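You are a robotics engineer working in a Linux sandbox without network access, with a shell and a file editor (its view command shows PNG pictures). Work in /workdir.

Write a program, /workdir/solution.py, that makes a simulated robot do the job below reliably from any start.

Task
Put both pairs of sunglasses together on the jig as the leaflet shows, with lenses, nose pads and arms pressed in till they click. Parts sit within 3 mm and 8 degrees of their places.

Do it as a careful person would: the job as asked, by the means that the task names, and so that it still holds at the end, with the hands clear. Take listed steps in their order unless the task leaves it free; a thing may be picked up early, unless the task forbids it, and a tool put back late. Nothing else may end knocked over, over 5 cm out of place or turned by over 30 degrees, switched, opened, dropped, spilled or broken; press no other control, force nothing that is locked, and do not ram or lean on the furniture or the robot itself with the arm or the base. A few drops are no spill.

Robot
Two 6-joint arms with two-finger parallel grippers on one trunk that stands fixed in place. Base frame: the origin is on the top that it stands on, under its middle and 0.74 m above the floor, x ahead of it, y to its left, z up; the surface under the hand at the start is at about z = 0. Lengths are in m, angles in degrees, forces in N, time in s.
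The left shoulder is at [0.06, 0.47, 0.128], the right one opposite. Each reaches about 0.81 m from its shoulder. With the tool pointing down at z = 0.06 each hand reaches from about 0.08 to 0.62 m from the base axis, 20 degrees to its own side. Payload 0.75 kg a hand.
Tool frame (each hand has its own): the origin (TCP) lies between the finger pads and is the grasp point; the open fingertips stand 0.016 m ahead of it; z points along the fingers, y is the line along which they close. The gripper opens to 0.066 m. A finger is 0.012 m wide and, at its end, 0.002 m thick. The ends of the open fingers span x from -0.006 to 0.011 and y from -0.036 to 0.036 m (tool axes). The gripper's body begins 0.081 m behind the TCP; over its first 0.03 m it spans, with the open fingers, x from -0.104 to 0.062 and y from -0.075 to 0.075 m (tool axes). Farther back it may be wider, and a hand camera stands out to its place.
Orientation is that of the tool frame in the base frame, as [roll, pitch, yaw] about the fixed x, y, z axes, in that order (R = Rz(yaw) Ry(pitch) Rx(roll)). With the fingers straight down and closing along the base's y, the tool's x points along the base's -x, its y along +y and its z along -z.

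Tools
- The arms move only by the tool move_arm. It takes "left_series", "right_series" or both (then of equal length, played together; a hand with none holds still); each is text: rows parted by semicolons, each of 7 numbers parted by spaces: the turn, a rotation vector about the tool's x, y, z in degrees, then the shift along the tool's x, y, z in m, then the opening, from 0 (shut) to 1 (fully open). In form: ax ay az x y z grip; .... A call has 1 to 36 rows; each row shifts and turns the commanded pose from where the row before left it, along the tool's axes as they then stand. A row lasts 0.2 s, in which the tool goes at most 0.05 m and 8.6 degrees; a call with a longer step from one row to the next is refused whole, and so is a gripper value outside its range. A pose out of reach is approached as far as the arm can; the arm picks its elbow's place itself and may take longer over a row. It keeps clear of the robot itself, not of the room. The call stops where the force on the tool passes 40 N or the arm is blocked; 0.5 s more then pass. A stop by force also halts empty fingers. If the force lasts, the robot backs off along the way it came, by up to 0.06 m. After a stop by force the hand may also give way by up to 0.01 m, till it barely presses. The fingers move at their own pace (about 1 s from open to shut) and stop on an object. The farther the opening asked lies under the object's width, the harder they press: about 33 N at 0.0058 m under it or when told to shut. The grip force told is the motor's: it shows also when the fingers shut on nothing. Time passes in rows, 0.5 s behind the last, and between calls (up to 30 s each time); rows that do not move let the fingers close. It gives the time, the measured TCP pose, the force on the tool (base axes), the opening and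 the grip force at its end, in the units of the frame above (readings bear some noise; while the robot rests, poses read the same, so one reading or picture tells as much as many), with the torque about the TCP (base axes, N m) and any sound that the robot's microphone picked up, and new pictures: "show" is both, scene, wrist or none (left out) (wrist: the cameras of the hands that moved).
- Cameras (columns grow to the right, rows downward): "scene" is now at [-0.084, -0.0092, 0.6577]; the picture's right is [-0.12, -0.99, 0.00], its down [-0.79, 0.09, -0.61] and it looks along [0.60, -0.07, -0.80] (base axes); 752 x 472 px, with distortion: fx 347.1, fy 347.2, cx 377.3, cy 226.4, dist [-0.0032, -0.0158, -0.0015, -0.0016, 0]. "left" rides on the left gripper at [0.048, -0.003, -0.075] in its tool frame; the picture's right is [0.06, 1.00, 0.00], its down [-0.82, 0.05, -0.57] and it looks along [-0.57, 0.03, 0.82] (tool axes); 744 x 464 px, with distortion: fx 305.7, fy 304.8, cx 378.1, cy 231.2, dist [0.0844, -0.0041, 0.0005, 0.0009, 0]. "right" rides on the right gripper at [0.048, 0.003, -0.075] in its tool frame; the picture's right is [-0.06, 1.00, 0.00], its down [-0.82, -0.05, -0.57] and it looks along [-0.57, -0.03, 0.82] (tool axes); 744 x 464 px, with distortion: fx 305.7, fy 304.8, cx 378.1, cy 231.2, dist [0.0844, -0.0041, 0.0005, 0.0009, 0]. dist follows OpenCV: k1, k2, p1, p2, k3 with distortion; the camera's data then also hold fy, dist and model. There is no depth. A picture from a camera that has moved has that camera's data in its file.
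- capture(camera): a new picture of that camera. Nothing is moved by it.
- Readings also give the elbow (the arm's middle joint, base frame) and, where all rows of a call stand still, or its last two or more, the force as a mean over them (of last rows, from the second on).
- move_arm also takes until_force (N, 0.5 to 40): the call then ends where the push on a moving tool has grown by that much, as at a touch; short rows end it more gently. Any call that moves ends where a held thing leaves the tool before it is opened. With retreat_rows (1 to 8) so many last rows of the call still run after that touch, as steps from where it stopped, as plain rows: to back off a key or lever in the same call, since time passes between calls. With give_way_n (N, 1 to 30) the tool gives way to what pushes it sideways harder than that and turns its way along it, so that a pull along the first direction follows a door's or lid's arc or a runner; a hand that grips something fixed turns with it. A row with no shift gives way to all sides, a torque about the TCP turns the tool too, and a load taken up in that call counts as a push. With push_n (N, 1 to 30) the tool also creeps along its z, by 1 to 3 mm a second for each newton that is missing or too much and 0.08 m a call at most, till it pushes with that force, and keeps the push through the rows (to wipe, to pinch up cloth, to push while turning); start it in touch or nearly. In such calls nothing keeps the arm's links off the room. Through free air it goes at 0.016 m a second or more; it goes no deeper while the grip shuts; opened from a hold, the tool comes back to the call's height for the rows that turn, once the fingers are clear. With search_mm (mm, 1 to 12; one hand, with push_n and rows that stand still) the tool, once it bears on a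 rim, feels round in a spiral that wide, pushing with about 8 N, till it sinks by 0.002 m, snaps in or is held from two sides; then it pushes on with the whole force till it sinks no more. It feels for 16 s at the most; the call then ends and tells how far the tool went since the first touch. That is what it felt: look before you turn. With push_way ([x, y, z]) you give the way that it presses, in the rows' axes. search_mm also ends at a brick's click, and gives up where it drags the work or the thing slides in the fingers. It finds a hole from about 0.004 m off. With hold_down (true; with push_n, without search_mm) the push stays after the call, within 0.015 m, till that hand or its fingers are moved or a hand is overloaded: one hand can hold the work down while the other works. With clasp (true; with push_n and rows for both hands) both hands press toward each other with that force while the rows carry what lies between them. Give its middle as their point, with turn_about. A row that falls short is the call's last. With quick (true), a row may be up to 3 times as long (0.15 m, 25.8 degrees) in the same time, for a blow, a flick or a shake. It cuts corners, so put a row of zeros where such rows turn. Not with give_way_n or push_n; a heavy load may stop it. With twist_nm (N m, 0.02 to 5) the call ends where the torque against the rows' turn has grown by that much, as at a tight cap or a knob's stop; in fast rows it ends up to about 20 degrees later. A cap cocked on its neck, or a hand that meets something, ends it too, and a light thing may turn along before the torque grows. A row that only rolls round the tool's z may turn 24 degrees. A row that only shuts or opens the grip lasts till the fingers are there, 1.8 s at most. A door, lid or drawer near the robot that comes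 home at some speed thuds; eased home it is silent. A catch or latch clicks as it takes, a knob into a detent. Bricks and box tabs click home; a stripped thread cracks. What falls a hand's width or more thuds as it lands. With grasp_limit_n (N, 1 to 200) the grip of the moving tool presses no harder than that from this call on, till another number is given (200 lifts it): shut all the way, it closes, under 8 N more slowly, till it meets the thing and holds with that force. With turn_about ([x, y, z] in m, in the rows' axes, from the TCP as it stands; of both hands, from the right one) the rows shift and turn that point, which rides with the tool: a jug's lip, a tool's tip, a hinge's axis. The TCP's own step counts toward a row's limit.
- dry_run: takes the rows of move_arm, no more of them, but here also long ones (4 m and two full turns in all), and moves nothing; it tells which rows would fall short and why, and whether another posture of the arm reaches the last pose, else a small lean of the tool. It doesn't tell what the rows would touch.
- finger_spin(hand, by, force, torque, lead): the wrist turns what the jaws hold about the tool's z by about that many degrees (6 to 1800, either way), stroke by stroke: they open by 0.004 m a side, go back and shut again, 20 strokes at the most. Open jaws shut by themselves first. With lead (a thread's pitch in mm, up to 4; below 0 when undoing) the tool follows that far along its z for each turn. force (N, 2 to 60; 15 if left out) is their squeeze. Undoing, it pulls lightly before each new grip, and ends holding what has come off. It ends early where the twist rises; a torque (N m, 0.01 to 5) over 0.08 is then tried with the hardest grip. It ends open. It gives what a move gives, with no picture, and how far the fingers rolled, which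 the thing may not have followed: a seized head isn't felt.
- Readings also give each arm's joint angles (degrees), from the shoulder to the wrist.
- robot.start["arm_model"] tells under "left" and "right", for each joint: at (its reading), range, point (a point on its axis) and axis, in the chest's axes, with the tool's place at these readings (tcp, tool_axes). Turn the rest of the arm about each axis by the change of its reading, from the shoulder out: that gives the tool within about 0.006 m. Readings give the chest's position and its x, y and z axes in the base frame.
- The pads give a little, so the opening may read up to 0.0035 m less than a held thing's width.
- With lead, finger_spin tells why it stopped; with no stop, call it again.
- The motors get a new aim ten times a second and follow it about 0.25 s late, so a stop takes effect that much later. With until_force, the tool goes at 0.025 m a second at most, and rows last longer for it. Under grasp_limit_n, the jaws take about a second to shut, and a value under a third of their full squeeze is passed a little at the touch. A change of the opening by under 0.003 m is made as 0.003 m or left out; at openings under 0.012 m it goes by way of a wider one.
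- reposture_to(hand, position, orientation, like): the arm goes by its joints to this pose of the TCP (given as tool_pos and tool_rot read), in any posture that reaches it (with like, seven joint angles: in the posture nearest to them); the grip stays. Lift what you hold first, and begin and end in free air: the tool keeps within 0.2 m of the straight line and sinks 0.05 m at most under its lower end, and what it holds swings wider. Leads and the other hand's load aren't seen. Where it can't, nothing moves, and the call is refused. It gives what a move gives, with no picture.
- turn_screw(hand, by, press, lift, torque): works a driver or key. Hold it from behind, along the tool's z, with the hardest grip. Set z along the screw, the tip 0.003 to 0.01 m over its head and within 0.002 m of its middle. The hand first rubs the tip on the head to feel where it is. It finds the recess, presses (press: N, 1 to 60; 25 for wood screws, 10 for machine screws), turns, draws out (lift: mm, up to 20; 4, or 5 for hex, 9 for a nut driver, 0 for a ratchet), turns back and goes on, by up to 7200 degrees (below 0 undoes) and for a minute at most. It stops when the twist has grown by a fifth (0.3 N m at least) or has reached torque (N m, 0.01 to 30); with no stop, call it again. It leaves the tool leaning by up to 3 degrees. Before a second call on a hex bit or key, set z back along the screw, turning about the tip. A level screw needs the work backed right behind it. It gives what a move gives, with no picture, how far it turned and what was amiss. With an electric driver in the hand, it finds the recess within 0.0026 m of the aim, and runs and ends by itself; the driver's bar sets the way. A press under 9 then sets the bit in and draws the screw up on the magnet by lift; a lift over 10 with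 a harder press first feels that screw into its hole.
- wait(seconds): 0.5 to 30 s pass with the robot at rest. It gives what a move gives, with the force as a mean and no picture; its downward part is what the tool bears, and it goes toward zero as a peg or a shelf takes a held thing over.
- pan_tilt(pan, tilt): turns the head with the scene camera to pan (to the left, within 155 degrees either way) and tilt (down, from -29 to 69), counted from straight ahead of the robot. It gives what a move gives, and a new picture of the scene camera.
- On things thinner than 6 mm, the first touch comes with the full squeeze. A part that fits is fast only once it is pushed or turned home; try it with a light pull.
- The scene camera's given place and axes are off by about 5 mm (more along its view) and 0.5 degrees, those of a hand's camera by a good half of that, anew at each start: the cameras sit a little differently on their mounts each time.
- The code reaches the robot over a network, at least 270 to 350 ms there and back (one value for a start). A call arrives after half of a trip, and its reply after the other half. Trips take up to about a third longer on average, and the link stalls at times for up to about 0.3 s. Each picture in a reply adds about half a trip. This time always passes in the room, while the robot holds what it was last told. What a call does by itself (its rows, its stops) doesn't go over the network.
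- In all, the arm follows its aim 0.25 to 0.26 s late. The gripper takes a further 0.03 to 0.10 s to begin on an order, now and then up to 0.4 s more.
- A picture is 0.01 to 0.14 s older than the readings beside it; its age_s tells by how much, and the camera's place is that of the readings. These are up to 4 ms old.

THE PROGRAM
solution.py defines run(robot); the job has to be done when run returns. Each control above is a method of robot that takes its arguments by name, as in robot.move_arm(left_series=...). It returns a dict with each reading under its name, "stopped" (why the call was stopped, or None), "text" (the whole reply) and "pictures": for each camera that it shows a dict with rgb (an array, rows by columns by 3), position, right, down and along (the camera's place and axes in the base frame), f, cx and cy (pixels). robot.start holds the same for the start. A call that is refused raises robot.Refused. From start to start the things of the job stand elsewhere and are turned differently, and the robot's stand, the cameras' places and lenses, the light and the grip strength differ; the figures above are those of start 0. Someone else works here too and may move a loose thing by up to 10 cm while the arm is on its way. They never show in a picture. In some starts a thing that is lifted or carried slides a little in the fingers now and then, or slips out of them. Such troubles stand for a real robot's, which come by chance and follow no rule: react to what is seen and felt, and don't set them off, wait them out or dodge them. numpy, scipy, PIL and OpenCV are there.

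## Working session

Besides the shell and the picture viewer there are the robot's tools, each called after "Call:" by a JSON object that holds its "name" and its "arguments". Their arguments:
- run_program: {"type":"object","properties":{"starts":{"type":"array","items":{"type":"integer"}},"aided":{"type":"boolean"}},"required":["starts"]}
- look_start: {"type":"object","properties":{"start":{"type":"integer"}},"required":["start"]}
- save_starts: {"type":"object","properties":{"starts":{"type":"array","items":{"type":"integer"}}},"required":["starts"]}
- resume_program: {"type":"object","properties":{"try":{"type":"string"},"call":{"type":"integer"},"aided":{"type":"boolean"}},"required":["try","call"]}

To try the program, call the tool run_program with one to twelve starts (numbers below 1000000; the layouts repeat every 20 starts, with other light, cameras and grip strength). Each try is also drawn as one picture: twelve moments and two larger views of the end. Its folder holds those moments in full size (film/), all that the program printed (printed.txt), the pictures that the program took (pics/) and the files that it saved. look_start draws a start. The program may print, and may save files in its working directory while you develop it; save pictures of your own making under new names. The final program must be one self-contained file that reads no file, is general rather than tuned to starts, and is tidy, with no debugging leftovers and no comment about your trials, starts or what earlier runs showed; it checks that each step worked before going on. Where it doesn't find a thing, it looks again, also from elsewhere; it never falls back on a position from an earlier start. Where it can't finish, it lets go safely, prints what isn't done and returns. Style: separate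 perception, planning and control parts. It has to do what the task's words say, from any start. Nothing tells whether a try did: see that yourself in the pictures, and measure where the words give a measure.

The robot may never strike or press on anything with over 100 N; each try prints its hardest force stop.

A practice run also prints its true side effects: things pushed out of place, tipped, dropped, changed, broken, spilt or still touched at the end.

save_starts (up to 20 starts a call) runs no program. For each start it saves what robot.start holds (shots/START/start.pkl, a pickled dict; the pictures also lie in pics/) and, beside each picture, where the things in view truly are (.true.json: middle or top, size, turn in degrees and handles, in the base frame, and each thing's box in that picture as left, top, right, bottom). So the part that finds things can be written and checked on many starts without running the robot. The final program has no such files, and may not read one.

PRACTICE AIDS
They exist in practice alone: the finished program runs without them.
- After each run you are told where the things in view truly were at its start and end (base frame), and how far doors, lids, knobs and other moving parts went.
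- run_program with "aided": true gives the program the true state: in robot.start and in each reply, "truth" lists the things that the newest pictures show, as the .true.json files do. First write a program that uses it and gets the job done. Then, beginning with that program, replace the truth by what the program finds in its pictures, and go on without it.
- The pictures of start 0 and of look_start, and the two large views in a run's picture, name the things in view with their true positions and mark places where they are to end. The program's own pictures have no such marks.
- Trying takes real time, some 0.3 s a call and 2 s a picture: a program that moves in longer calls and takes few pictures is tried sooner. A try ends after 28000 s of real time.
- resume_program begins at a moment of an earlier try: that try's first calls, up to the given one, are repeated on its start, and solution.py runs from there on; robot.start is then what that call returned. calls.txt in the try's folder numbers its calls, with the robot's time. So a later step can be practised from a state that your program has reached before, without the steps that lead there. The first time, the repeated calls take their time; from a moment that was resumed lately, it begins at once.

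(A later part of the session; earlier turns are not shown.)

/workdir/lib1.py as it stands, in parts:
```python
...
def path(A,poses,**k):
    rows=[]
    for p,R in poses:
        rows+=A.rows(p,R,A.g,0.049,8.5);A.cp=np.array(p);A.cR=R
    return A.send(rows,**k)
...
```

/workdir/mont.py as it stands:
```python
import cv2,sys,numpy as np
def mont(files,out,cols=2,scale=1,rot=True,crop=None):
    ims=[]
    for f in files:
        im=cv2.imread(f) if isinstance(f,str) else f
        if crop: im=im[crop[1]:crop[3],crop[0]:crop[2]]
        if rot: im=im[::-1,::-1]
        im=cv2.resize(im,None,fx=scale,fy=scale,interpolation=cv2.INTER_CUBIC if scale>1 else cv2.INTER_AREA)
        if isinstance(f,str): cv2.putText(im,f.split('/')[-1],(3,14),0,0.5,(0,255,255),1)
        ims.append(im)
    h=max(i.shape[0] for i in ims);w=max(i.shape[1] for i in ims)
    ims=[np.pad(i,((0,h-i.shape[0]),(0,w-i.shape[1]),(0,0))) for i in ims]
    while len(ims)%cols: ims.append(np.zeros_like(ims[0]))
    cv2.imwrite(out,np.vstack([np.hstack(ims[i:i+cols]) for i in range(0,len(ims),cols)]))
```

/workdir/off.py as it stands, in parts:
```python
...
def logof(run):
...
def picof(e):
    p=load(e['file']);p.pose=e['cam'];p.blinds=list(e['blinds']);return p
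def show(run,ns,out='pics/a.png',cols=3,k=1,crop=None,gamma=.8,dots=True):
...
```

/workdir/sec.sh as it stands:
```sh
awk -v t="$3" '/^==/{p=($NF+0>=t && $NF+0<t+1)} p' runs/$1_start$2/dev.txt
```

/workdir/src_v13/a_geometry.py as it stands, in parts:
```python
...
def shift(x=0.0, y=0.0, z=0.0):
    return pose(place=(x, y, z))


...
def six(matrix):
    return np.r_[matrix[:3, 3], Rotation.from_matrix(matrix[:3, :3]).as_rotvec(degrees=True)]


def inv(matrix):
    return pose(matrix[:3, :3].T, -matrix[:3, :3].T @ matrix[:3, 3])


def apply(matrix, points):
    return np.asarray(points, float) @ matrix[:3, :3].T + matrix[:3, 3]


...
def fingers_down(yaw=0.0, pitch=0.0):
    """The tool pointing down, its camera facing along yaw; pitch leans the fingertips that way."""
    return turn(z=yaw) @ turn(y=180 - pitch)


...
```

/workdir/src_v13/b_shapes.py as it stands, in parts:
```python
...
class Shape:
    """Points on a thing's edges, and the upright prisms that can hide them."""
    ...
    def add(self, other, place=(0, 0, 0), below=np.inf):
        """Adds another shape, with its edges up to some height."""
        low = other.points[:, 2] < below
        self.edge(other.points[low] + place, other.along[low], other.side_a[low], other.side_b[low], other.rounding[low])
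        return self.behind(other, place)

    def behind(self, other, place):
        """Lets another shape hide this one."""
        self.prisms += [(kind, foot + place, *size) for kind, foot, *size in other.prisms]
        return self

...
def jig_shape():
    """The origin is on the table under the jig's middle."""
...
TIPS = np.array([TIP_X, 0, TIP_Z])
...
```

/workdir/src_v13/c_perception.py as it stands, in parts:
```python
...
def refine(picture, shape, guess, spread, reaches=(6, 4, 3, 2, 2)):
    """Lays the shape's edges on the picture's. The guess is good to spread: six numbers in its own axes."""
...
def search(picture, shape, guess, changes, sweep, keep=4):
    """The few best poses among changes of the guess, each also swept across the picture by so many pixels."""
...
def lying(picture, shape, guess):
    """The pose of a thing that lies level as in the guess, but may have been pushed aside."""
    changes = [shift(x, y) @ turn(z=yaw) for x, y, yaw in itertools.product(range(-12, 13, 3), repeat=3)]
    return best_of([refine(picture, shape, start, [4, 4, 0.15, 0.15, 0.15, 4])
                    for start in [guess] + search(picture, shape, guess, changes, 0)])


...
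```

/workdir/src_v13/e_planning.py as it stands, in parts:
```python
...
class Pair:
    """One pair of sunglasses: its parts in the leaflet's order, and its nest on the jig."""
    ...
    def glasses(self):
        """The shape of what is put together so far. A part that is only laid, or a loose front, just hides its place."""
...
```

View /workdir/pics/a.png

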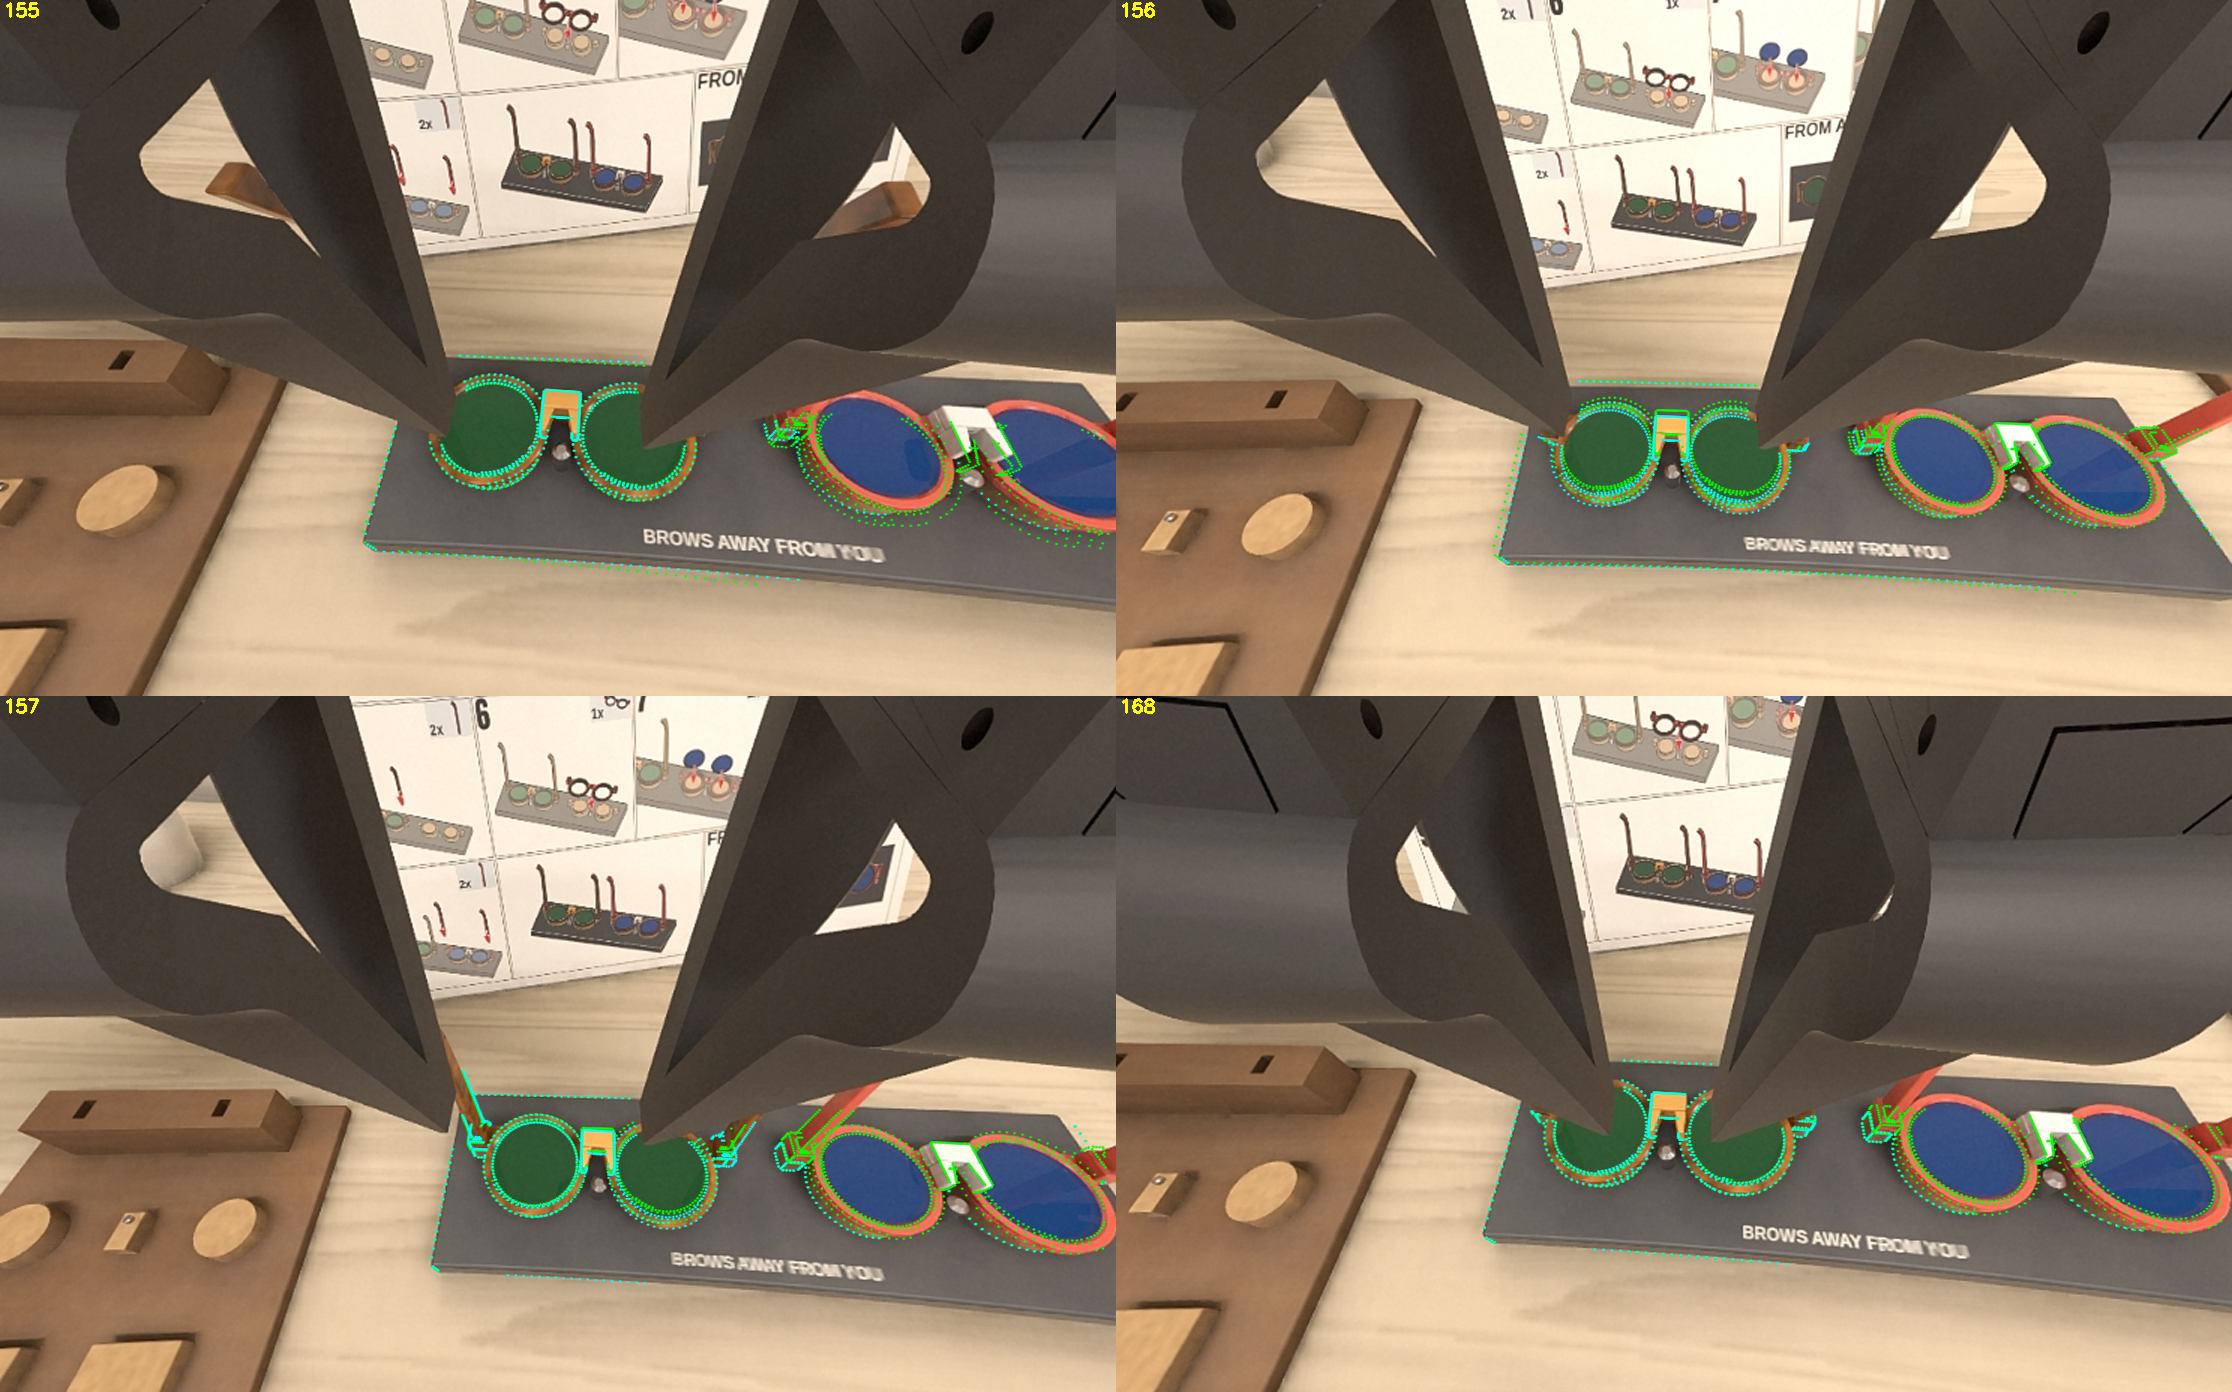

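```bash
cd /workdir && awk '/^== coral/{p=1} p' runs/057_start244/dev.txt | grep "^==\| jig \|^   seat\|way\|astray\|margin" | cut -c1-120 | uniq | head -90
```

```text
== coral front [0. 0. 0.] 10.2
   83 jig    0.75 508 [ 2.44 -9.57  2.23 -2.24 -0.23 -1.58]
   margin 10 [   0.     28.16   10.09 -124.72 -124.72   -5.45]
   89 jig    0.81 169 [-2.56  2.17  0.26 -0.33  0.66 -0.34]
   90 jig    0.86 169 [-0.58  1.58  0.27 -0.13  0.18  0.07]
   91 jig    0.88 165 [-0.49  1.63  0.33  0.04 -0.28  0.18]
   92 jig    0.94  79 [-0.13  0.45 -0.06 -0.11 -0.4   0.07]
   93 jig    0.85  92 [ 0.05  0.44 -0.22 -0.02  0.42 -0.01]
   94 jig    0.89  80 [-0.21  0.05  0.04  0.05 -0.31 -0.01]
   95 jig    0.84 151 [ 0.35 -1.53 -0.03 -0.11 -0.44 -0.06]
== coral lens [ 0.  33.5  2.5] 1050.6
   margin 20 [  -1.85    6.89    9.33  136.54 -104.77   14.35]
  100 jig    0.83 265 [ 0.99  0.12  1.27  1.38  0.01 -0.8 ]
  101 jig    0.80 317 [-1.17  1.3  -0.32 -0.4   0.89  0.12]
  102 jig    0.77 326 [-0.3   0.52 -0.27 -0.17  0.08  0.04]
  103 jig    0.78 337 [ 0.02  0.25 -0.23 -0.16  0.11 -0.12]
  104 jig    0.81 385 [ 0.38 -1.3  -1.62 -0.43 -0.06 -0.06]
  105 jig    0.66 674 [ 4.57 -6.89  1.64 -0.3  -1.57  0.39]
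   seat 1.1 0.86 0.83
== coral lens [  0.  -33.5   2.5] 1164.9
   margin 20 [  -1.85   -6.89    9.33 -136.54 -104.77  -14.35]
  110 jig    0.80 297 [ 4.19  3.6   1.29  0.47 -1.86 -0.26]
  111 jig    0.71 331 [-1.06  2.07  0.03  0.33  0.56 -0.  ]
  112 jig    0.59 254 [-1.03  1.21 -0.31 -0.12  0.08  0.23]
  113 jig    0.63 205 [ 0.8   0.11 -1.24 -1.2   1.23 -0.76]
  114 jig    0.59 362 [-1.01 -0.64  0.85  1.02 -0.97  0.84]
  115 jig    0.64 778 [-0.72 -5.9  -1.02 -0.4  -0.05 -0.1 ]
   seat 1.1 0.92 0.75
== coral nose pad [11.   0.   4.9] 1285.5
   margin 20 [ -2.65   0.    20.29   0.   156.     0.  ]
  120 jig    0.62 632 [ 4.32  7.64  3.9   1.23  1.33 -1.09]
  121 jig    0.68 599 [-0.96  1.33 -0.81  0.04 -0.32 -0.  ]
  122 jig    0.70 513 [-0.33  0.55 -0.35  0.02 -0.16  0.05]
  123 jig    0.69 508 [-0.02  0.07  0.18  0.01 -0.14  0.06]
  124 jig    0.65 808 [ -3.61 -10.93  -1.28  -1.48  -0.67   0.88]
   seat 1.0 0.83 0.79
== coral arm [13.05 65.55  3.55] 1381.8
   margin 20 [ -4.02   0.    73.5    0.   151.     0.  ]
  130 jig    0.66 993 [ 1.79  7.32  6.49  2.15  0.73 -0.59]
  131 jig    0.65 635 [-1.63  1.39 -1.3  -0.55  0.78 -0.11]
  132 jig    0.63 460 [-0.84  0.53 -1.09 -0.31 -0.04 -0.07]
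  133 jig    0.68 535 [ 0.06  0.2   0.23  0.08 -0.05  0.1 ]
  134 jig    0.68 563 [ 0.09 -0.16  0.05 -0.1   0.09 -0.07]
  135 jig    0.68 548 [-0.21  0.21  0.1   0.09 -0.    0.04]
  136 jig    0.63 645 [0.06 0.85 0.43 0.95 0.27 0.68]
  137 jig    0.65 723 [ 1.72 -1.23 -0.64 -0.24 -0.07 -0.27]
  138 jig    0.65 757 [-0.31 -0.56  1.11  0.18  0.22  0.04]
  139 jig    0.56 740 [-3.73 -7.15 -5.   -1.84  0.48  1.39]
   seat 1.1 0.78 0.77
== coral arm [ 13.05 -65.55   3.55] 1533.0
   margin 20 [ -4.02   0.    73.5    0.   151.     0.  ]
astray
  145 jig    0.69 729 [13.34  5.92  5.11  1.29 -1.41 -1.91]
  146 jig    0.81 485 [-2.38  1.4  -2.29 -0.37  0.38  0.1 ]
  147 jig    0.82 285 [-0.53  0.76 -1.24 -0.11  0.32 -0.19]
  148 jig    0.83 324 [-0.51  0.27 -0.05  0.01  0.08  0.13]
  149 jig    0.85 334 [ 0.05 -0.12  0.05 -0.02  0.05 -0.04]
  150 jig    0.72 422 [ 1.55 -2.13  1.08  0.31 -0.07 -0.83]
  151 jig    0.75 458 [ 0.6  -1.09  0.49 -0.11 -0.28 -0.23]
  152 jig    0.70 510 [ 1.29 -0.32  0.71  0.28 -0.21  0.13]
  153 jig    0.52 660 [-10.97  -6.54  -5.06  -1.02   0.58   2.06]
   seat 0.8 0.81 0.82
== tortoiseshell front [0. 0. 0.] 948.5
  154 jig    0.57 511 [-3.63  0.33  0.63 -0.67  0.05 -0.3 ]
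  155 jig    0.57 567 [-1.49  0.05  0.8  -0.02 -0.8  -1.52]
   seat 2.5 0.76 0.74
  156 jig    0.57 742 [5.13 1.68 2.31 1.71 1.29 1.63]
   seat 5.5 0.61 0.68
  157 jig    0.61 841 [-0.16 -0.37 -3.11 -1.73 -0.01  0.11]
   seat 3.0 0.88 0.72
   margin 0 [  4.44 -65.55  60.05   0.   133.     0.  ]
   way 0.7
tortoiseshell front: there is no way to a pose
   margin 20 [  6.4  -65.55  61.11   0.   141.     0.  ]
  158 jig    0.69 540 [-0.85 -4.82  8.13  1.05  0.46 -0.45]
  162 jig    0.70 483 [-1.79  1.07  0.85  0.25  0.11  0.66]
  163 jig    0.70 309 [-3.91 -0.55 -2.45  0.12  0.46  0.22]
  164 jig    0.68 280 [-1.22  0.4   0.22  0.42  0.12  0.38]
  165 jig    0.68 297 [ 0.22 -0.35 -0.33 -0.11  0.1   0.02]
  166 jig    0.70 296 [ 0.04 -0.23 -0.17 -0.13  0.01 -0.16]
  167 jig    0.69 377 [ 1.   -0.21  0.8  -0.15 -0.07  0.08]
  168 jig    0.68 695 [ 6.06  3.15 -6.93 -0.72 -1.79 -0.51]
   seat 0.7 0.88 0.78
```

```bash
cd /workdir && cat > t27.py <<'E'
from off import *
exec(open('/workdir/src/d_control.py').read());exec(open('/workdir/src/e_planning.py').read())
run=sys.argv[1];L=logof(run)
P=Pair("tortoiseshell","green","orange",1)
for p in P.parts: p.state='mounted'
G=P.glasses();prev=None
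for e in L:
    if e['name']=='jig' and e['n']>=int(sys.argv[2]):
        p=picof(e);nest=e['pose']@shift(*P.nest)
        J=jig_shape().behind(G,P.nest).behind(G,P.nest*[1,-1,1])
        under=lying(p,Shape().add(J,-P.nest),nest);g=lying(p,G,nest)
        if g.count>120: print(e['n'],e['side'],'%.0f'%e['time'],'%.2f %d %.2f %d'%(under.share,under.count,g.share,g.count),six(inv(under.pose)@g.pose))
E
python t27.py 057_start244 76
```

```text
76 left 858 0.89 61 0.77 235 [-1.21 -0.05  0.19 -0.45  0.39 -2.09]
77 left 870 0.94 56 0.77 250 [-0.33  0.18  0.07 -0.15  0.23 -1.49]
78 left 885 0.87 56 0.82 264 [-0.25  0.15  0.06 -0.25  0.22 -1.67]
79 left 899 0.87 57 0.83 271 [-0.16  0.1   0.03 -0.22  0.32 -1.65]
80 left 915 0.92 59 0.85 270 [-0.21  0.07  0.02 -0.17  0.24 -1.58]
81 left 934 0.91 69 0.72 391 [-0.14  0.28  0.05  0.16 -0.05 -0.76]
82 left 942 0.91 168 0.78 317 [-0.31 -0.02  0.16  0.   -0.01 -0.92]
83 right 954 0.93 157 0.73 227 [-0.16  0.37  0.1  -0.22 -0.1  -0.97]
105 right 1165 0.91 143 0.75 423 [-0.15  0.34  0.13 -0.18  0.24 -1.12]
115 right 1286 0.92 156 0.71 448 [ 0.07  0.47  0.04 -0.06  0.36 -1.09]
120 right 1330 0.88 144 0.71 176 [ 0.26  0.48 -0.06 -0.12 -0.03 -1.46]
124 right 1382 0.86 154 0.73 499 [-0.05 -0.15  0.14 -0.47  0.62 -1.33]
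130 right 1430 0.94 191 0.75 543 [-0.29  0.15  0.4  -0.34 -0.11 -1.21]
131 right 1436 0.87 116 0.86 319 [-0.35  0.19  0.12  0.03  0.16 -0.98]
132 right 1442 0.93 89 0.85 205 [-0.2   0.02  0.06  0.32  0.06 -0.91]
133 right 1448 0.91 100 0.87 235 [-0.26  0.13  0.24 -0.28  0.03 -1.47]
134 right 1474 0.89 105 0.85 242 [-0.59  0.04  0.37  0.35 -0.03 -0.91]
135 right 1495 0.92 105 0.85 229 [-0.39  0.08  0.24  0.34 -0.   -0.95]
136 right 1514 0.87 110 0.62 211 [-0.64  1.61  0.   -0.72 -0.07 -2.39]
137 right 1520 0.86 117 0.65 250 [-0.75  2.27  0.01 -0.8  -0.02 -2.81]
138 right 1525 0.88 121 0.60 295 [-0.85  1.51 -0.21 -1.16 -0.22 -2.27]
139 right 1533 0.72 148 0.61 427 [-1.61  1.39  0.15 -1.53 -0.15 -3.12]
153 right 1656 0.84 150 0.61 370 [-1.22  2.44  0.18 -0.18 -0.42 -2.45]
153 right 1656 0.84 150 0.61 370 [-1.22  2.44  0.18 -0.18 -0.42 -2.45]
154 left 1672 0.75 129 0.68 258 [-1.45  0.2   0.55 -0.13 -0.31 -1.98]
155 left 1676 0.76 123 0.74 296 [-1.29  0.26  0.5  -0.3  -0.1  -2.06]
156 left 1682 0.61 129 0.68 298 [-3.05  3.67 -0.03 -0.71  0.06 -1.72]
157 left 1688 0.88 156 0.72 421 [-1.83  0.09  0.76 -0.27 -0.55 -1.93]
158 left 1726 0.89 134 0.74 563 [-1.45  1.32  1.1  -0.99 -1.53 -2.18]
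167 left 1829 0.85 107 0.73 473 [ 0.41 -0.08 -0.96 -0.71 -0.23 -1.56]
168 left 1837 0.88 143 0.78 281 [-0.35  0.19  0.1  -0.09  0.04 -0.55]
```

```bash
cd /workdir && sh sec.sh 057 244 1381 | awk '/ 134 /{p=1} p' | cut -c1-150; python - <<'E'
from off import *
show('057_start244',[135,136,137,138],'pics/a.png',cols=2,k=1.2,dots=False)
L=logof('057_start244')
for e in L:
    if e['name']=='jig' and 133<=e['n']<=139:
        T=inv(e['pose'])@e['tool'];print(e['n'],e['opening'],apply(T,TIPS),six(T@inv(fingers_down()))[3:])
E
```

```text
  130 held   0.92 134 [-0.09 -0.07 -0.02 -0.    0.15  0.05]
  130 jig    0.66 993 [ 1.79  7.32  6.49  2.15  0.73 -0.59]
  130 front  0.79 455 [ 0.61 -0.44 -0.51  0.29 -0.   -0.28]
   slide [ 0.14 -0.91  1.47] [0.16 0.23 0.17]
  131 held   0.94 138 [-0.12  0.12 -0.05  0.12  0.2   0.06]
  131 jig    0.65 635 [-1.63  1.39 -1.3  -0.55  0.78 -0.11]
  131 front  0.61 284 [ 0.43 -0.29 -0.54 -0.01  0.07 -0.2 ]
   slide [-1.05  0.93 -0.87] [-0.04 -0.15 -0.15]
  132 held   0.97 143 [-0.09  0.13  0.01  0.13  0.1   0.01]
  132 jig    0.63 460 [-0.84  0.53 -1.09 -0.31 -0.04 -0.07]
  132 front  0.63 239 [ 0.4  -0.33 -0.6   0.03  0.06 -0.33]
   slide [-0.07  0.99 -0.51] [-0.06 -0.2  -0.05]
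   settle 1 2s [-0.27 -0.52] 1.22 [ 0.3  -0.01 -0.04] [ 0.14 -0.14] low 0.7 elbow 108.5
  133 held   0.96 142 [-0.16  0.16 -0.03  0.15  0.24  0.02]
  133 jig    0.68 535 [ 0.06  0.2   0.23  0.08 -0.05  0.1 ]
  133 front  0.66 272 [ 0.25 -0.27 -0.35 -0.13  0.04 -0.38]
  133 socket 0.72  35 [-0.05 -0.48  0.01  0.   -0.   -0.  ]
   miss [-0.44 -0.94] 0.88
   settle 9 24s [ 0.83 -0.35] 0.88 [ 0.02 -0.11  0.1 ] [ 0.07 -0.18] low -0.2 elbow 108.9
  134 held   0.95 139 [-0.15  0.12 -0.03  0.12  0.2   0.08]
  134 jig    0.68 563 [ 0.09 -0.16  0.05 -0.1   0.09 -0.07]
  134 front  0.66 276 [ 0.29 -0.3  -0.44 -0.13  0.05 -0.29]
  134 socket 0.71  33 [-0.09 -0.3   0.    0.   -0.   -0.  ]
   miss [ 0.86 -0.07] 0.83
   settle 6 20s [0.23 0.19] 1.01 [ 0.12 -0.17  0.05] [ 0.08 -0.03] low 1.0 elbow 108.7
  135 held   0.96 142 [-0.2   0.14 -0.08  0.14  0.33  0.09]
  135 jig    0.68 548 [-0.21  0.21  0.1   0.09 -0.    0.04]
  135 front  0.68 287 [ 0.31 -0.39 -0.5  -0.15  0.08 -0.37]
  135 socket 0.84  42 [-0.06 -0.28  0.    0.   -0.   -0.  ]
   miss [0.14 0.13] 0.97
   sink [ 5.87  3.78  2.37 -0.51]
   off [-0.93 -0.22  2.8 ]
   push 4 [-1.14 -0.84  1.11] [ 0.   -1.38  2.97]
   push 8 [-0.91 -0.41  0.93] [-0.77 -1.95  8.66]
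   push 12 [-0.5  -0.19  0.75] [-0.22 -0.89 13.1 ]
!! 1508.2 None ['heard: snap']
   push 16 [-0.42  0.14  0.06] [-0.59 -1.55 14.72]
   slide [-0.22  0.08  1.35] [ 0.17 -0.1  -0.2 ]
  136 jig    0.63 645 [0.06 0.85 0.43 0.95 0.27 0.68]
  136 front  0.89 466 [ 0.1  -0.09 -0.17 -0.03 -0.01 -0.29]
   slide [-1.73 -1.13 -0.73] [ 0.55 -0.11  0.27]
  137 jig    0.65 723 [ 1.72 -1.23 -0.64 -0.24 -0.07 -0.27]
  137 front  0.86 473 [-0.07  0.09  0.11  0.13 -0.03 -0.02]
   slide [-2.25 -2.37 -0.01] [ 0.38 -0.2   0.22]
  138 jig    0.65 757 [-0.31 -0.56  1.11  0.18  0.22  0.04]
  138 front  0.86 444 [ 0.06 -0.   -0.07  0.02  0.01 -0.14]
   slide [-0.93 -1.54 -0.6 ] [ 0.04  0.17 -0.12]
  139 jig    0.56 740 [-3.73 -7.15 -5.   -1.84  0.48  1.39]
  139 bare   0.78 156 [ 0.9  -0.6  -0.54 -0.62 -0.21 -0.84]
  139 seat   0.77 350 [ 0.13  0.1  -0.31 -0.03 -0.05 -0.88]
   seat 1.1 0.78 0.77
   -> mounted 1533.0
133 4.0 [ 13.73 -18.72 100.17] [ -1.   -29.25  -0.06]
134 4.0 [ 12.19 -19.74 100.01] [ -0.72 -29.44  -0.06]
135 4.0 [ 13.33 -19.7  100.11] [ -1.01 -29.24  -0.12]
136 17.8 [  1.62 -16.18 110.32] [ -3.19 -29.54   0.17]
137 17.8 [-12.55 -19.71 130.78] [ -1.01 -29.44  -0.04]
138 17.8 [-24.65 -19.53 152.97] [ -1.1  -29.66  -0.  ]
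139 17.8 [-46.3  -80.93 149.04] [ 1.58 -0.34 -1.18]
```

View /workdir/pics/a.png

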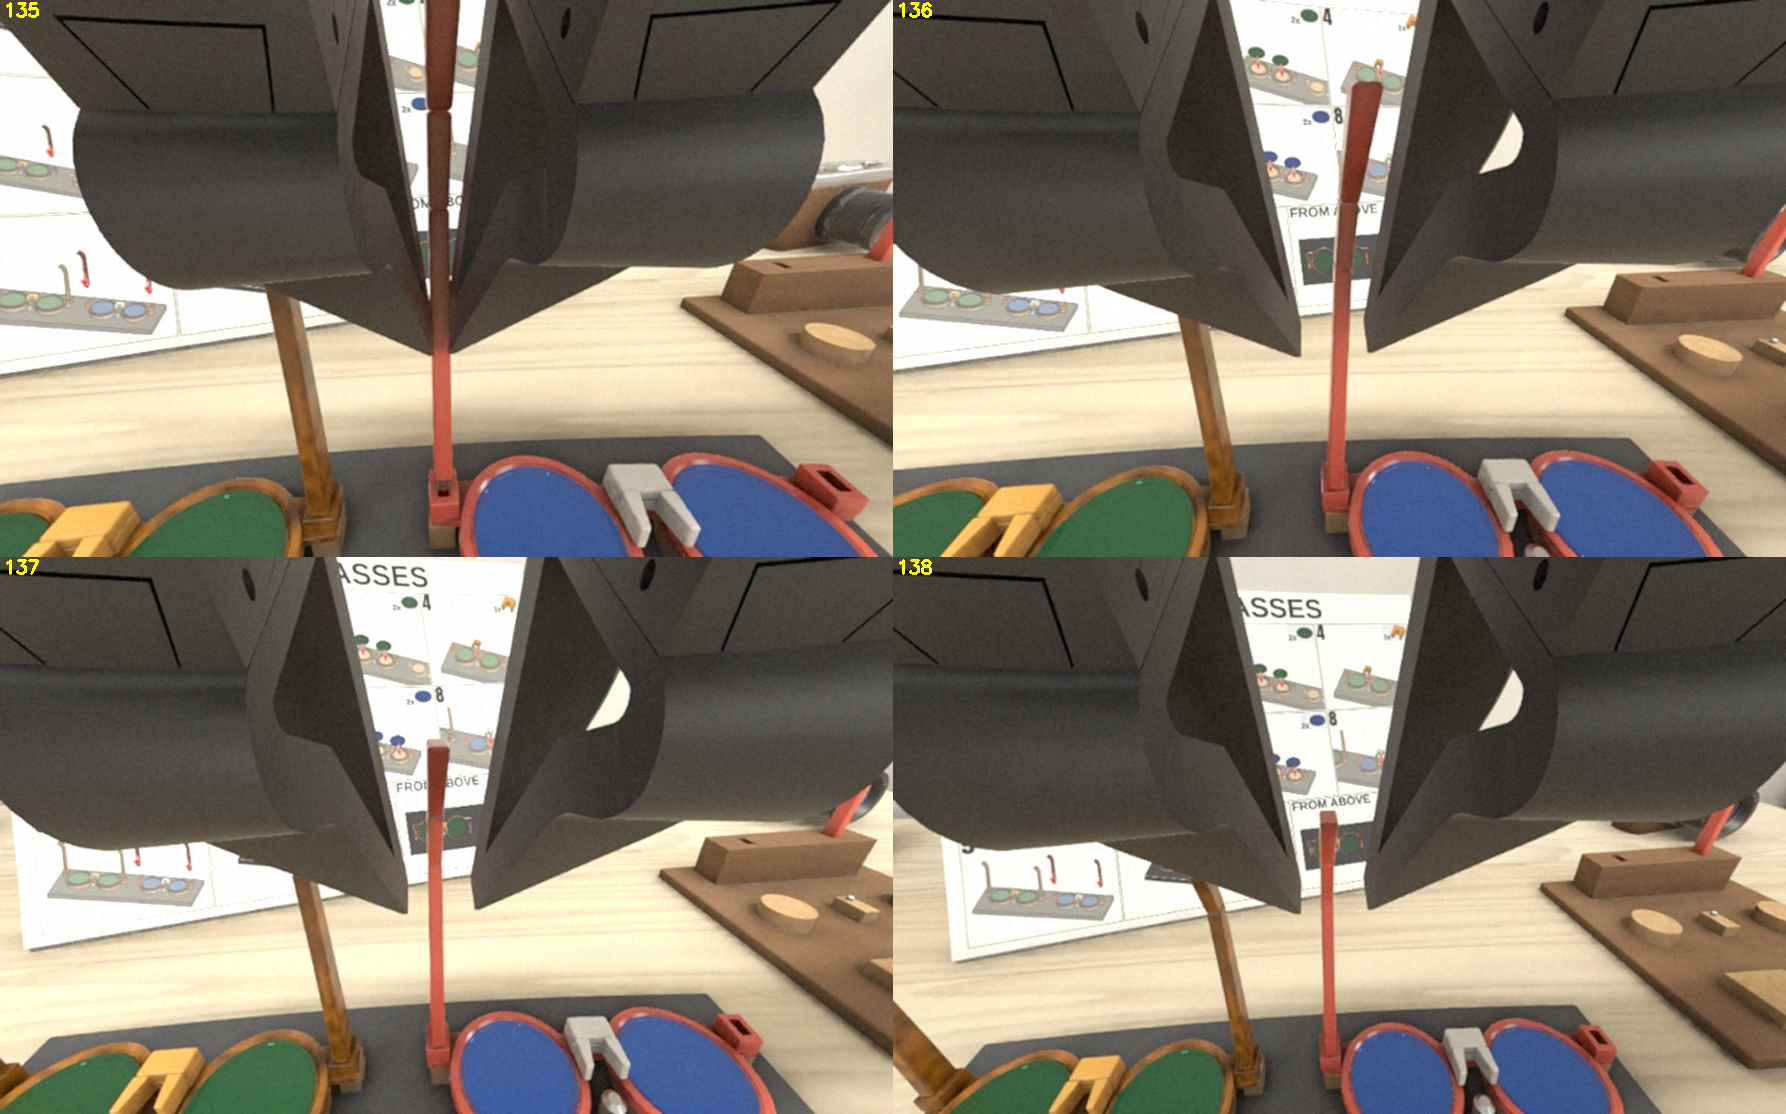

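```bash
cd /workdir && cat > t28.py <<'E'
from off import *
exec(open('/workdir/src/d_control.py').read());exec(open('/workdir/src/e_planning.py').read())
import re
P=Pair("tortoiseshell","green","orange",1)
for p in P.parts: p.state='mounted'
G=P.glasses();J=Shape().add(jig_shape().behind(G,P.nest).behind(G,P.nest*[1,-1,1]),-P.nest)
for d in sorted(glob.glob('runs/05[467]*'))[int(sys.argv[1])::2]:
    run=os.path.basename(d);T=open(d+'/dev.txt').read()
    m=re.search(r'== coral arm \[13.05 65.55(.*?)\n== ',T,re.S)
    if not m or 'snap' not in m[1]: continue
    a,b=m[1].split('heard: snap',1);n0=int(re.findall(r'(\d+) jig',a)[-1]);n1=[int(x) for x in re.findall(r'(\d+) jig',b)][:3]
    g=re.findall(r'margin \d+ \[(.*?)\]',a)[-1].split()
    L=logof(run);out=[];hand=None
    for n in [n0]+n1:
        e=[e for e in L if e['n']==n and e['name']=='jig'][0];p=picof(e);nest=e['pose']@shift(*P.nest)
        u=refine(p,J,nest,[4,4,.15,.15,.15,4]);gl=lying(p,G,nest);s=six(inv(u.pose)@gl.pose)
        out.append(np.r_[apply(inv(u.pose)@gl.pose,[13,-65.5,0])[:2]-[13,-65.5]])
        if n==n1[0]: Tt=inv(e['pose'])@e['tool'];hand=np.r_[apply(Tt,TIPS)[1],six(Tt@inv(fingers_down()))[3],e['opening']]
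    print(run[-3:],g[2],out[0],np.median(out[1:],0)-out[0],hand,flush=True)
E
(OMP_NUM_THREADS=1 python t28.py 0 > o0.txt & OMP_NUM_THREADS=1 python t28.py 1 > o1.txt; wait); sort o0.txt o1.txt
```

```text
220 56.5 [-0.94 -1.61] [-0.19  1.76] [-17.7   -1.35  22.1 ]
221 56.5 [1.28 0.62] [-0.41  0.24] [-14.81  -0.55  22.1 ]
222 56.5 [ 0.82 -0.57] [0.76 1.  ] [-17.77  -0.53  22.  ]
223 56.5 [-0.09 -0.98] [0.96 1.5 ] [-18.92  -1.1   22.1 ]
224 73.5 [ 0.24 -0.66] [-1.44  1.38] [-16.85  -2.76  17.9 ]
225 56.5 [-0.76 -0.51] [-0.21  0.9 ] [-17.75  -0.15  22.1 ]
226 73.5 [ 0.03 -0.27] [-1.18  0.99] [-17.96  -1.4   18.  ]
227 56.5 [-1.04 -0.74] [-0.09  0.54] [-17.72  -1.21  22.1 ]
228 56.5 [0.22 0.14] [-0.07  0.18] [-18.69  -1.06  22.  ]
229 73.5 [0.97 0.28] [-1.69  0.58] [-16.6   -1.74  17.6 ]
230 56.5 [ 1.55 -0.69] [-0.02  1.24] [-20.07  -0.46  26.  ]
231 56.5 [ 0.23 -0.74] [-2.62  1.17] [-20.78  -1.02  26.2 ]
232 73.5 [0.76 0.85] [-1.73 -0.23] [-16.7   -2.11  17.9 ]
233 56.5 [ 0.08 -1.06] [-0.24  0.66] [-17.44  -0.45  22.1 ]
234 56.5 [-2.92 -0.4 ] [1.14 0.13] [-15.78  -0.93  22.  ]
235 56.5 [-0.21 -0.94] [-0.11  1.28] [-18.33  -0.56  26.  ]
236 56.5 [1.32 0.61] [-0.32 -0.06] [-19.87  -1.18  22.1 ]
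237 56.5 [-1.41 -0.7 ] [-0.32  0.92] [-17.79  -0.86  22.1 ]
238 73.5 [-1.08 -0.35] [-0.15  0.86] [-17.05  -1.74  18.  ]
239 73.5 [ 0.71 -0.24] [-1.8   0.95] [-16.28  -0.65  17.9 ]
240 56.5 [-1.84 -1.28] [0.05 0.57] [-17.71  -0.78  22.  ]
241 56.5 [-0.66  0.4 ] [ 0.11 -0.85] [-18.78   0.29  22.1 ]
242 56.5 [ 0.06 -0.53] [0.52 0.62] [-14.85  -1.13  22.3 ]
243 56.5 [1.58 0.15] [-0.54  0.26] [-18.45  -0.04  22.3 ]
244 73.5 [-1.92 -0.12] [-1.53  1.25] [-16.18  -3.19  17.8 ]
245 56.5 [-2.33 -0.6 ] [ 0.46 -0.19] [-20.61  -1.19  25.8 ]
246 73.5 [-1.81 -0.74] [0.4  1.22] [-18.59  -1.83  17.9 ]
247 56.5 [ 0.96 -0.67] [-1.04  1.3 ] [-19.18  -1.81  26.2 ]
248 56.5 [-0.94  0.28] [ 1.77 -0.72] [-17.33  -0.8   22.1 ]
249 73.5 [-0.71  0.19] [-0.3   0.63] [-17.36  -2.17  17.8 ]
250 56.5 [ 0.6 -0. ] [-0.26  0.25] [-17.33  -0.47  22.  ]
251 56.5 [1.09 1.05] [-1.87  0.75] [-15.86  -1.23  22.  ]
252 73.5 [ 0.04 -0.26] [-1.2   0.92] [-16.44  -2.03  18.  ]
253 56.5 [ 1.42 -0.6 ] [-0.12  1.35] [-18.81  -1.56  22.  ]
254 56.5 [-0.89 -1.02] [0.52 0.66] [-17.32  -1.65  22.  ]
255 56.5 [0.27 0.58] [0.31 0.32] [-20.33  -1.4   22.1 ]
```

```bash
cd /workdir && head -c 1500 body.py; echo ....; head -c 1200 clear.py; python - <<'E'
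from off import *
L=logof('057_start244');seen={}
for e in L:
    if e['side']=='right' and e['file']: seen.setdefault(round(e['opening']),e['n'])
print(seen)
E
ls runs/057_start244/film | head -20
```

```text
DS=np.array([.25,.9,.45,.35,.35,.4]);C0=np.array([0,-.2,-.2,0,0,0.])
def cmd(A,u,p,R,Jc,n):
    w=Jc@np.radians(u);path(A,[(p+w[:3],Rot.from_rotvec(w[3:]).as_matrix()@R)]*n)
def settle(A,p,R,G,sat,ki,hold,n=40):
    c=C0.copy();Jc=jac(A)
    for i in range(n):
        e=p-A.p
        if np.hypot(*e[:2])<.0002 and abs(e[2])<.0004: break
        rv=Rot.from_matrix(R@A.R.T).as_rotvec()
        dw=np.degrees(np.linalg.solve(Jc,np.r_[e,rv]))[3:]
        d=np.degrees(np.linalg.solve(Jc[:3,:3],e))
        u=c+np.r_[d+np.clip(G*d,-sat*DS[:3],sat*DS[:3]),dw*.5]
        c[:3]+=np.clip(ki*d,-.05*DS[:3],.05*DS[:3])
        cmd(A,u,A.p,A.R,Jc,1+hold)
    return i,c,Jc
def run(robot):
    R=Arm(robot,'right');rng=np.random.default_rng(0);log=[]
    R.go([0.3,-0.085,0.22],down())
    for G,sat,ki,hold in [(6,.55,.3,2),(4,.4,.3,8),(10,.5,0.3,4)]:
        res=[]
        for k in range(6):
            p=np.array([0.3,-0.085,0.08])+rng.uniform(-.02,.02,3)
            R.go(p+[0,0,.02],down());R.go(p+[0,0,-.002]);t=R.o['time_s']
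            i,c,Jc=settle(R,p,down(),G,sat,ki,hold);t=R.o['time_s']-t
            c=(c+C0)/2
            cmd(R,c,R.p,R.R,Jc,5);e1=(R.p-p)*1000;p1=R.p.copy()
            cmd(R,c+[0,1.1,0,0,0,0],R.p,R.R,Jc,2);e2=(R.p-p1)*1000
            e2[:2]-=Jc[:2,1]/Jc[2,1]*e2[2]
            res.append([i,t,np.hypot(*e1[:2]),e1[2],np.hypot(*e2[:2]),e2[2]])
        print(G,sat,ki,hold,' | '.join(' '.join(('%d' if j<2 else '%.1f')%v for v in r) for j,r in enumerate(np.array(res).T)))
....
exec(open('src/a_geometry.py').read());exec(open('src/b_shapes.py').read())
np.set_printoptions(precision=0,suppress=True,linewidth=170)
def tips(x,y,z,yaw=0,pitch=0,at=TIP_X): return shift(x,y,z)@fingers_down(yaw,pitch)@shift(-at,0,-TIP_Z)
def boxes(op):
    b=[(-25,25,-75,75,-125,-81),(-104,-55,-25,25,-140,-96),(-60,-25,-20,20,-140,-110),(25,62,-13,13,-88,-60),(-30,30,-30,30,-220,-110)]
    for s in range(0,96,8):
        w=min(2+.454*(s+8),30)
        for k in (1,-1): b.append((max(-1-.366*(s+8),-24),min(9+.196*(s+8),24),*sorted((k*op/2,k*(op/2+w))),15.5-s-8,15.5-s))
    return np.array(b,float)
def arm(x,y,z):
    zz=np.arange(0,141,2.);cx=np.interp(zz,[0,96,116,140],[0,-1,-8,-24])
    return np.vstack([np.c_[x+cx+i*4.7,y+j*3+0*zz,z+zz] for i in (-1,1) for j in (-1,1)])
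def dist(T,op,P):
    Q=apply(inv(T),P)[:,None];b=boxes(op);return np.linalg.norm(np.maximum(0,np.maximum(b[:,::2]-Q,Q-b[:,1::2])),axis=2).min()
BA=np.vstack([arm(64.5,s*35,9) for s in (1,-1)])
def table(name,f,yaws,ps=(-10,0,5,10,15,20,25)):
    print(name,'yaws',list(yaws))
    for p in ps: print('%4d'%p,np.array([f(y,p) for y in yaws]))
if __name__=='__main__':
    table('lens y=50',lambda y,p:dist(tips(8,50,{66: 83, 54: 88, 62: 95, 55: 96, 44: 99, 53: 104, 0: 105, 36: 116, 16: 119, 24: 124, 4: 129, 18: 136, 42: 150}
00_0s.png
01_44s.png
02_93s.png
03_157s.png
04_252s.png
05_398s.png
06_651s.png
07_805s.png
08_990s.png
09_1219s.png
10_1505s.png
11_1845s.png
```

```bash
cd /workdir && python - <<'E'
from off import *
show('057_start244',[105,129,136,124,116,83],'pics/a.png',cols=3,k=1,dots=False,gamma=.5)
E
python - <<'E'
import cv2,numpy as np,glob
ims=[cv2.imread(f) for f in sorted(glob.glob('/workdir/runs/057_start244/film/*'))]
print([i.shape for i in ims][:2])
a=cv2.imread('/workdir/start0/pics/000_scene.png');print(a.shape)
cv2.imwrite('/workdir/pics/b.png',(255*(np.hstack([ims[0],ims[10]])/255.)**.55).astype(np.uint8))
E
```

```text
[(400, 640, 3), (400, 640, 3)]
(472, 752, 3)
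```

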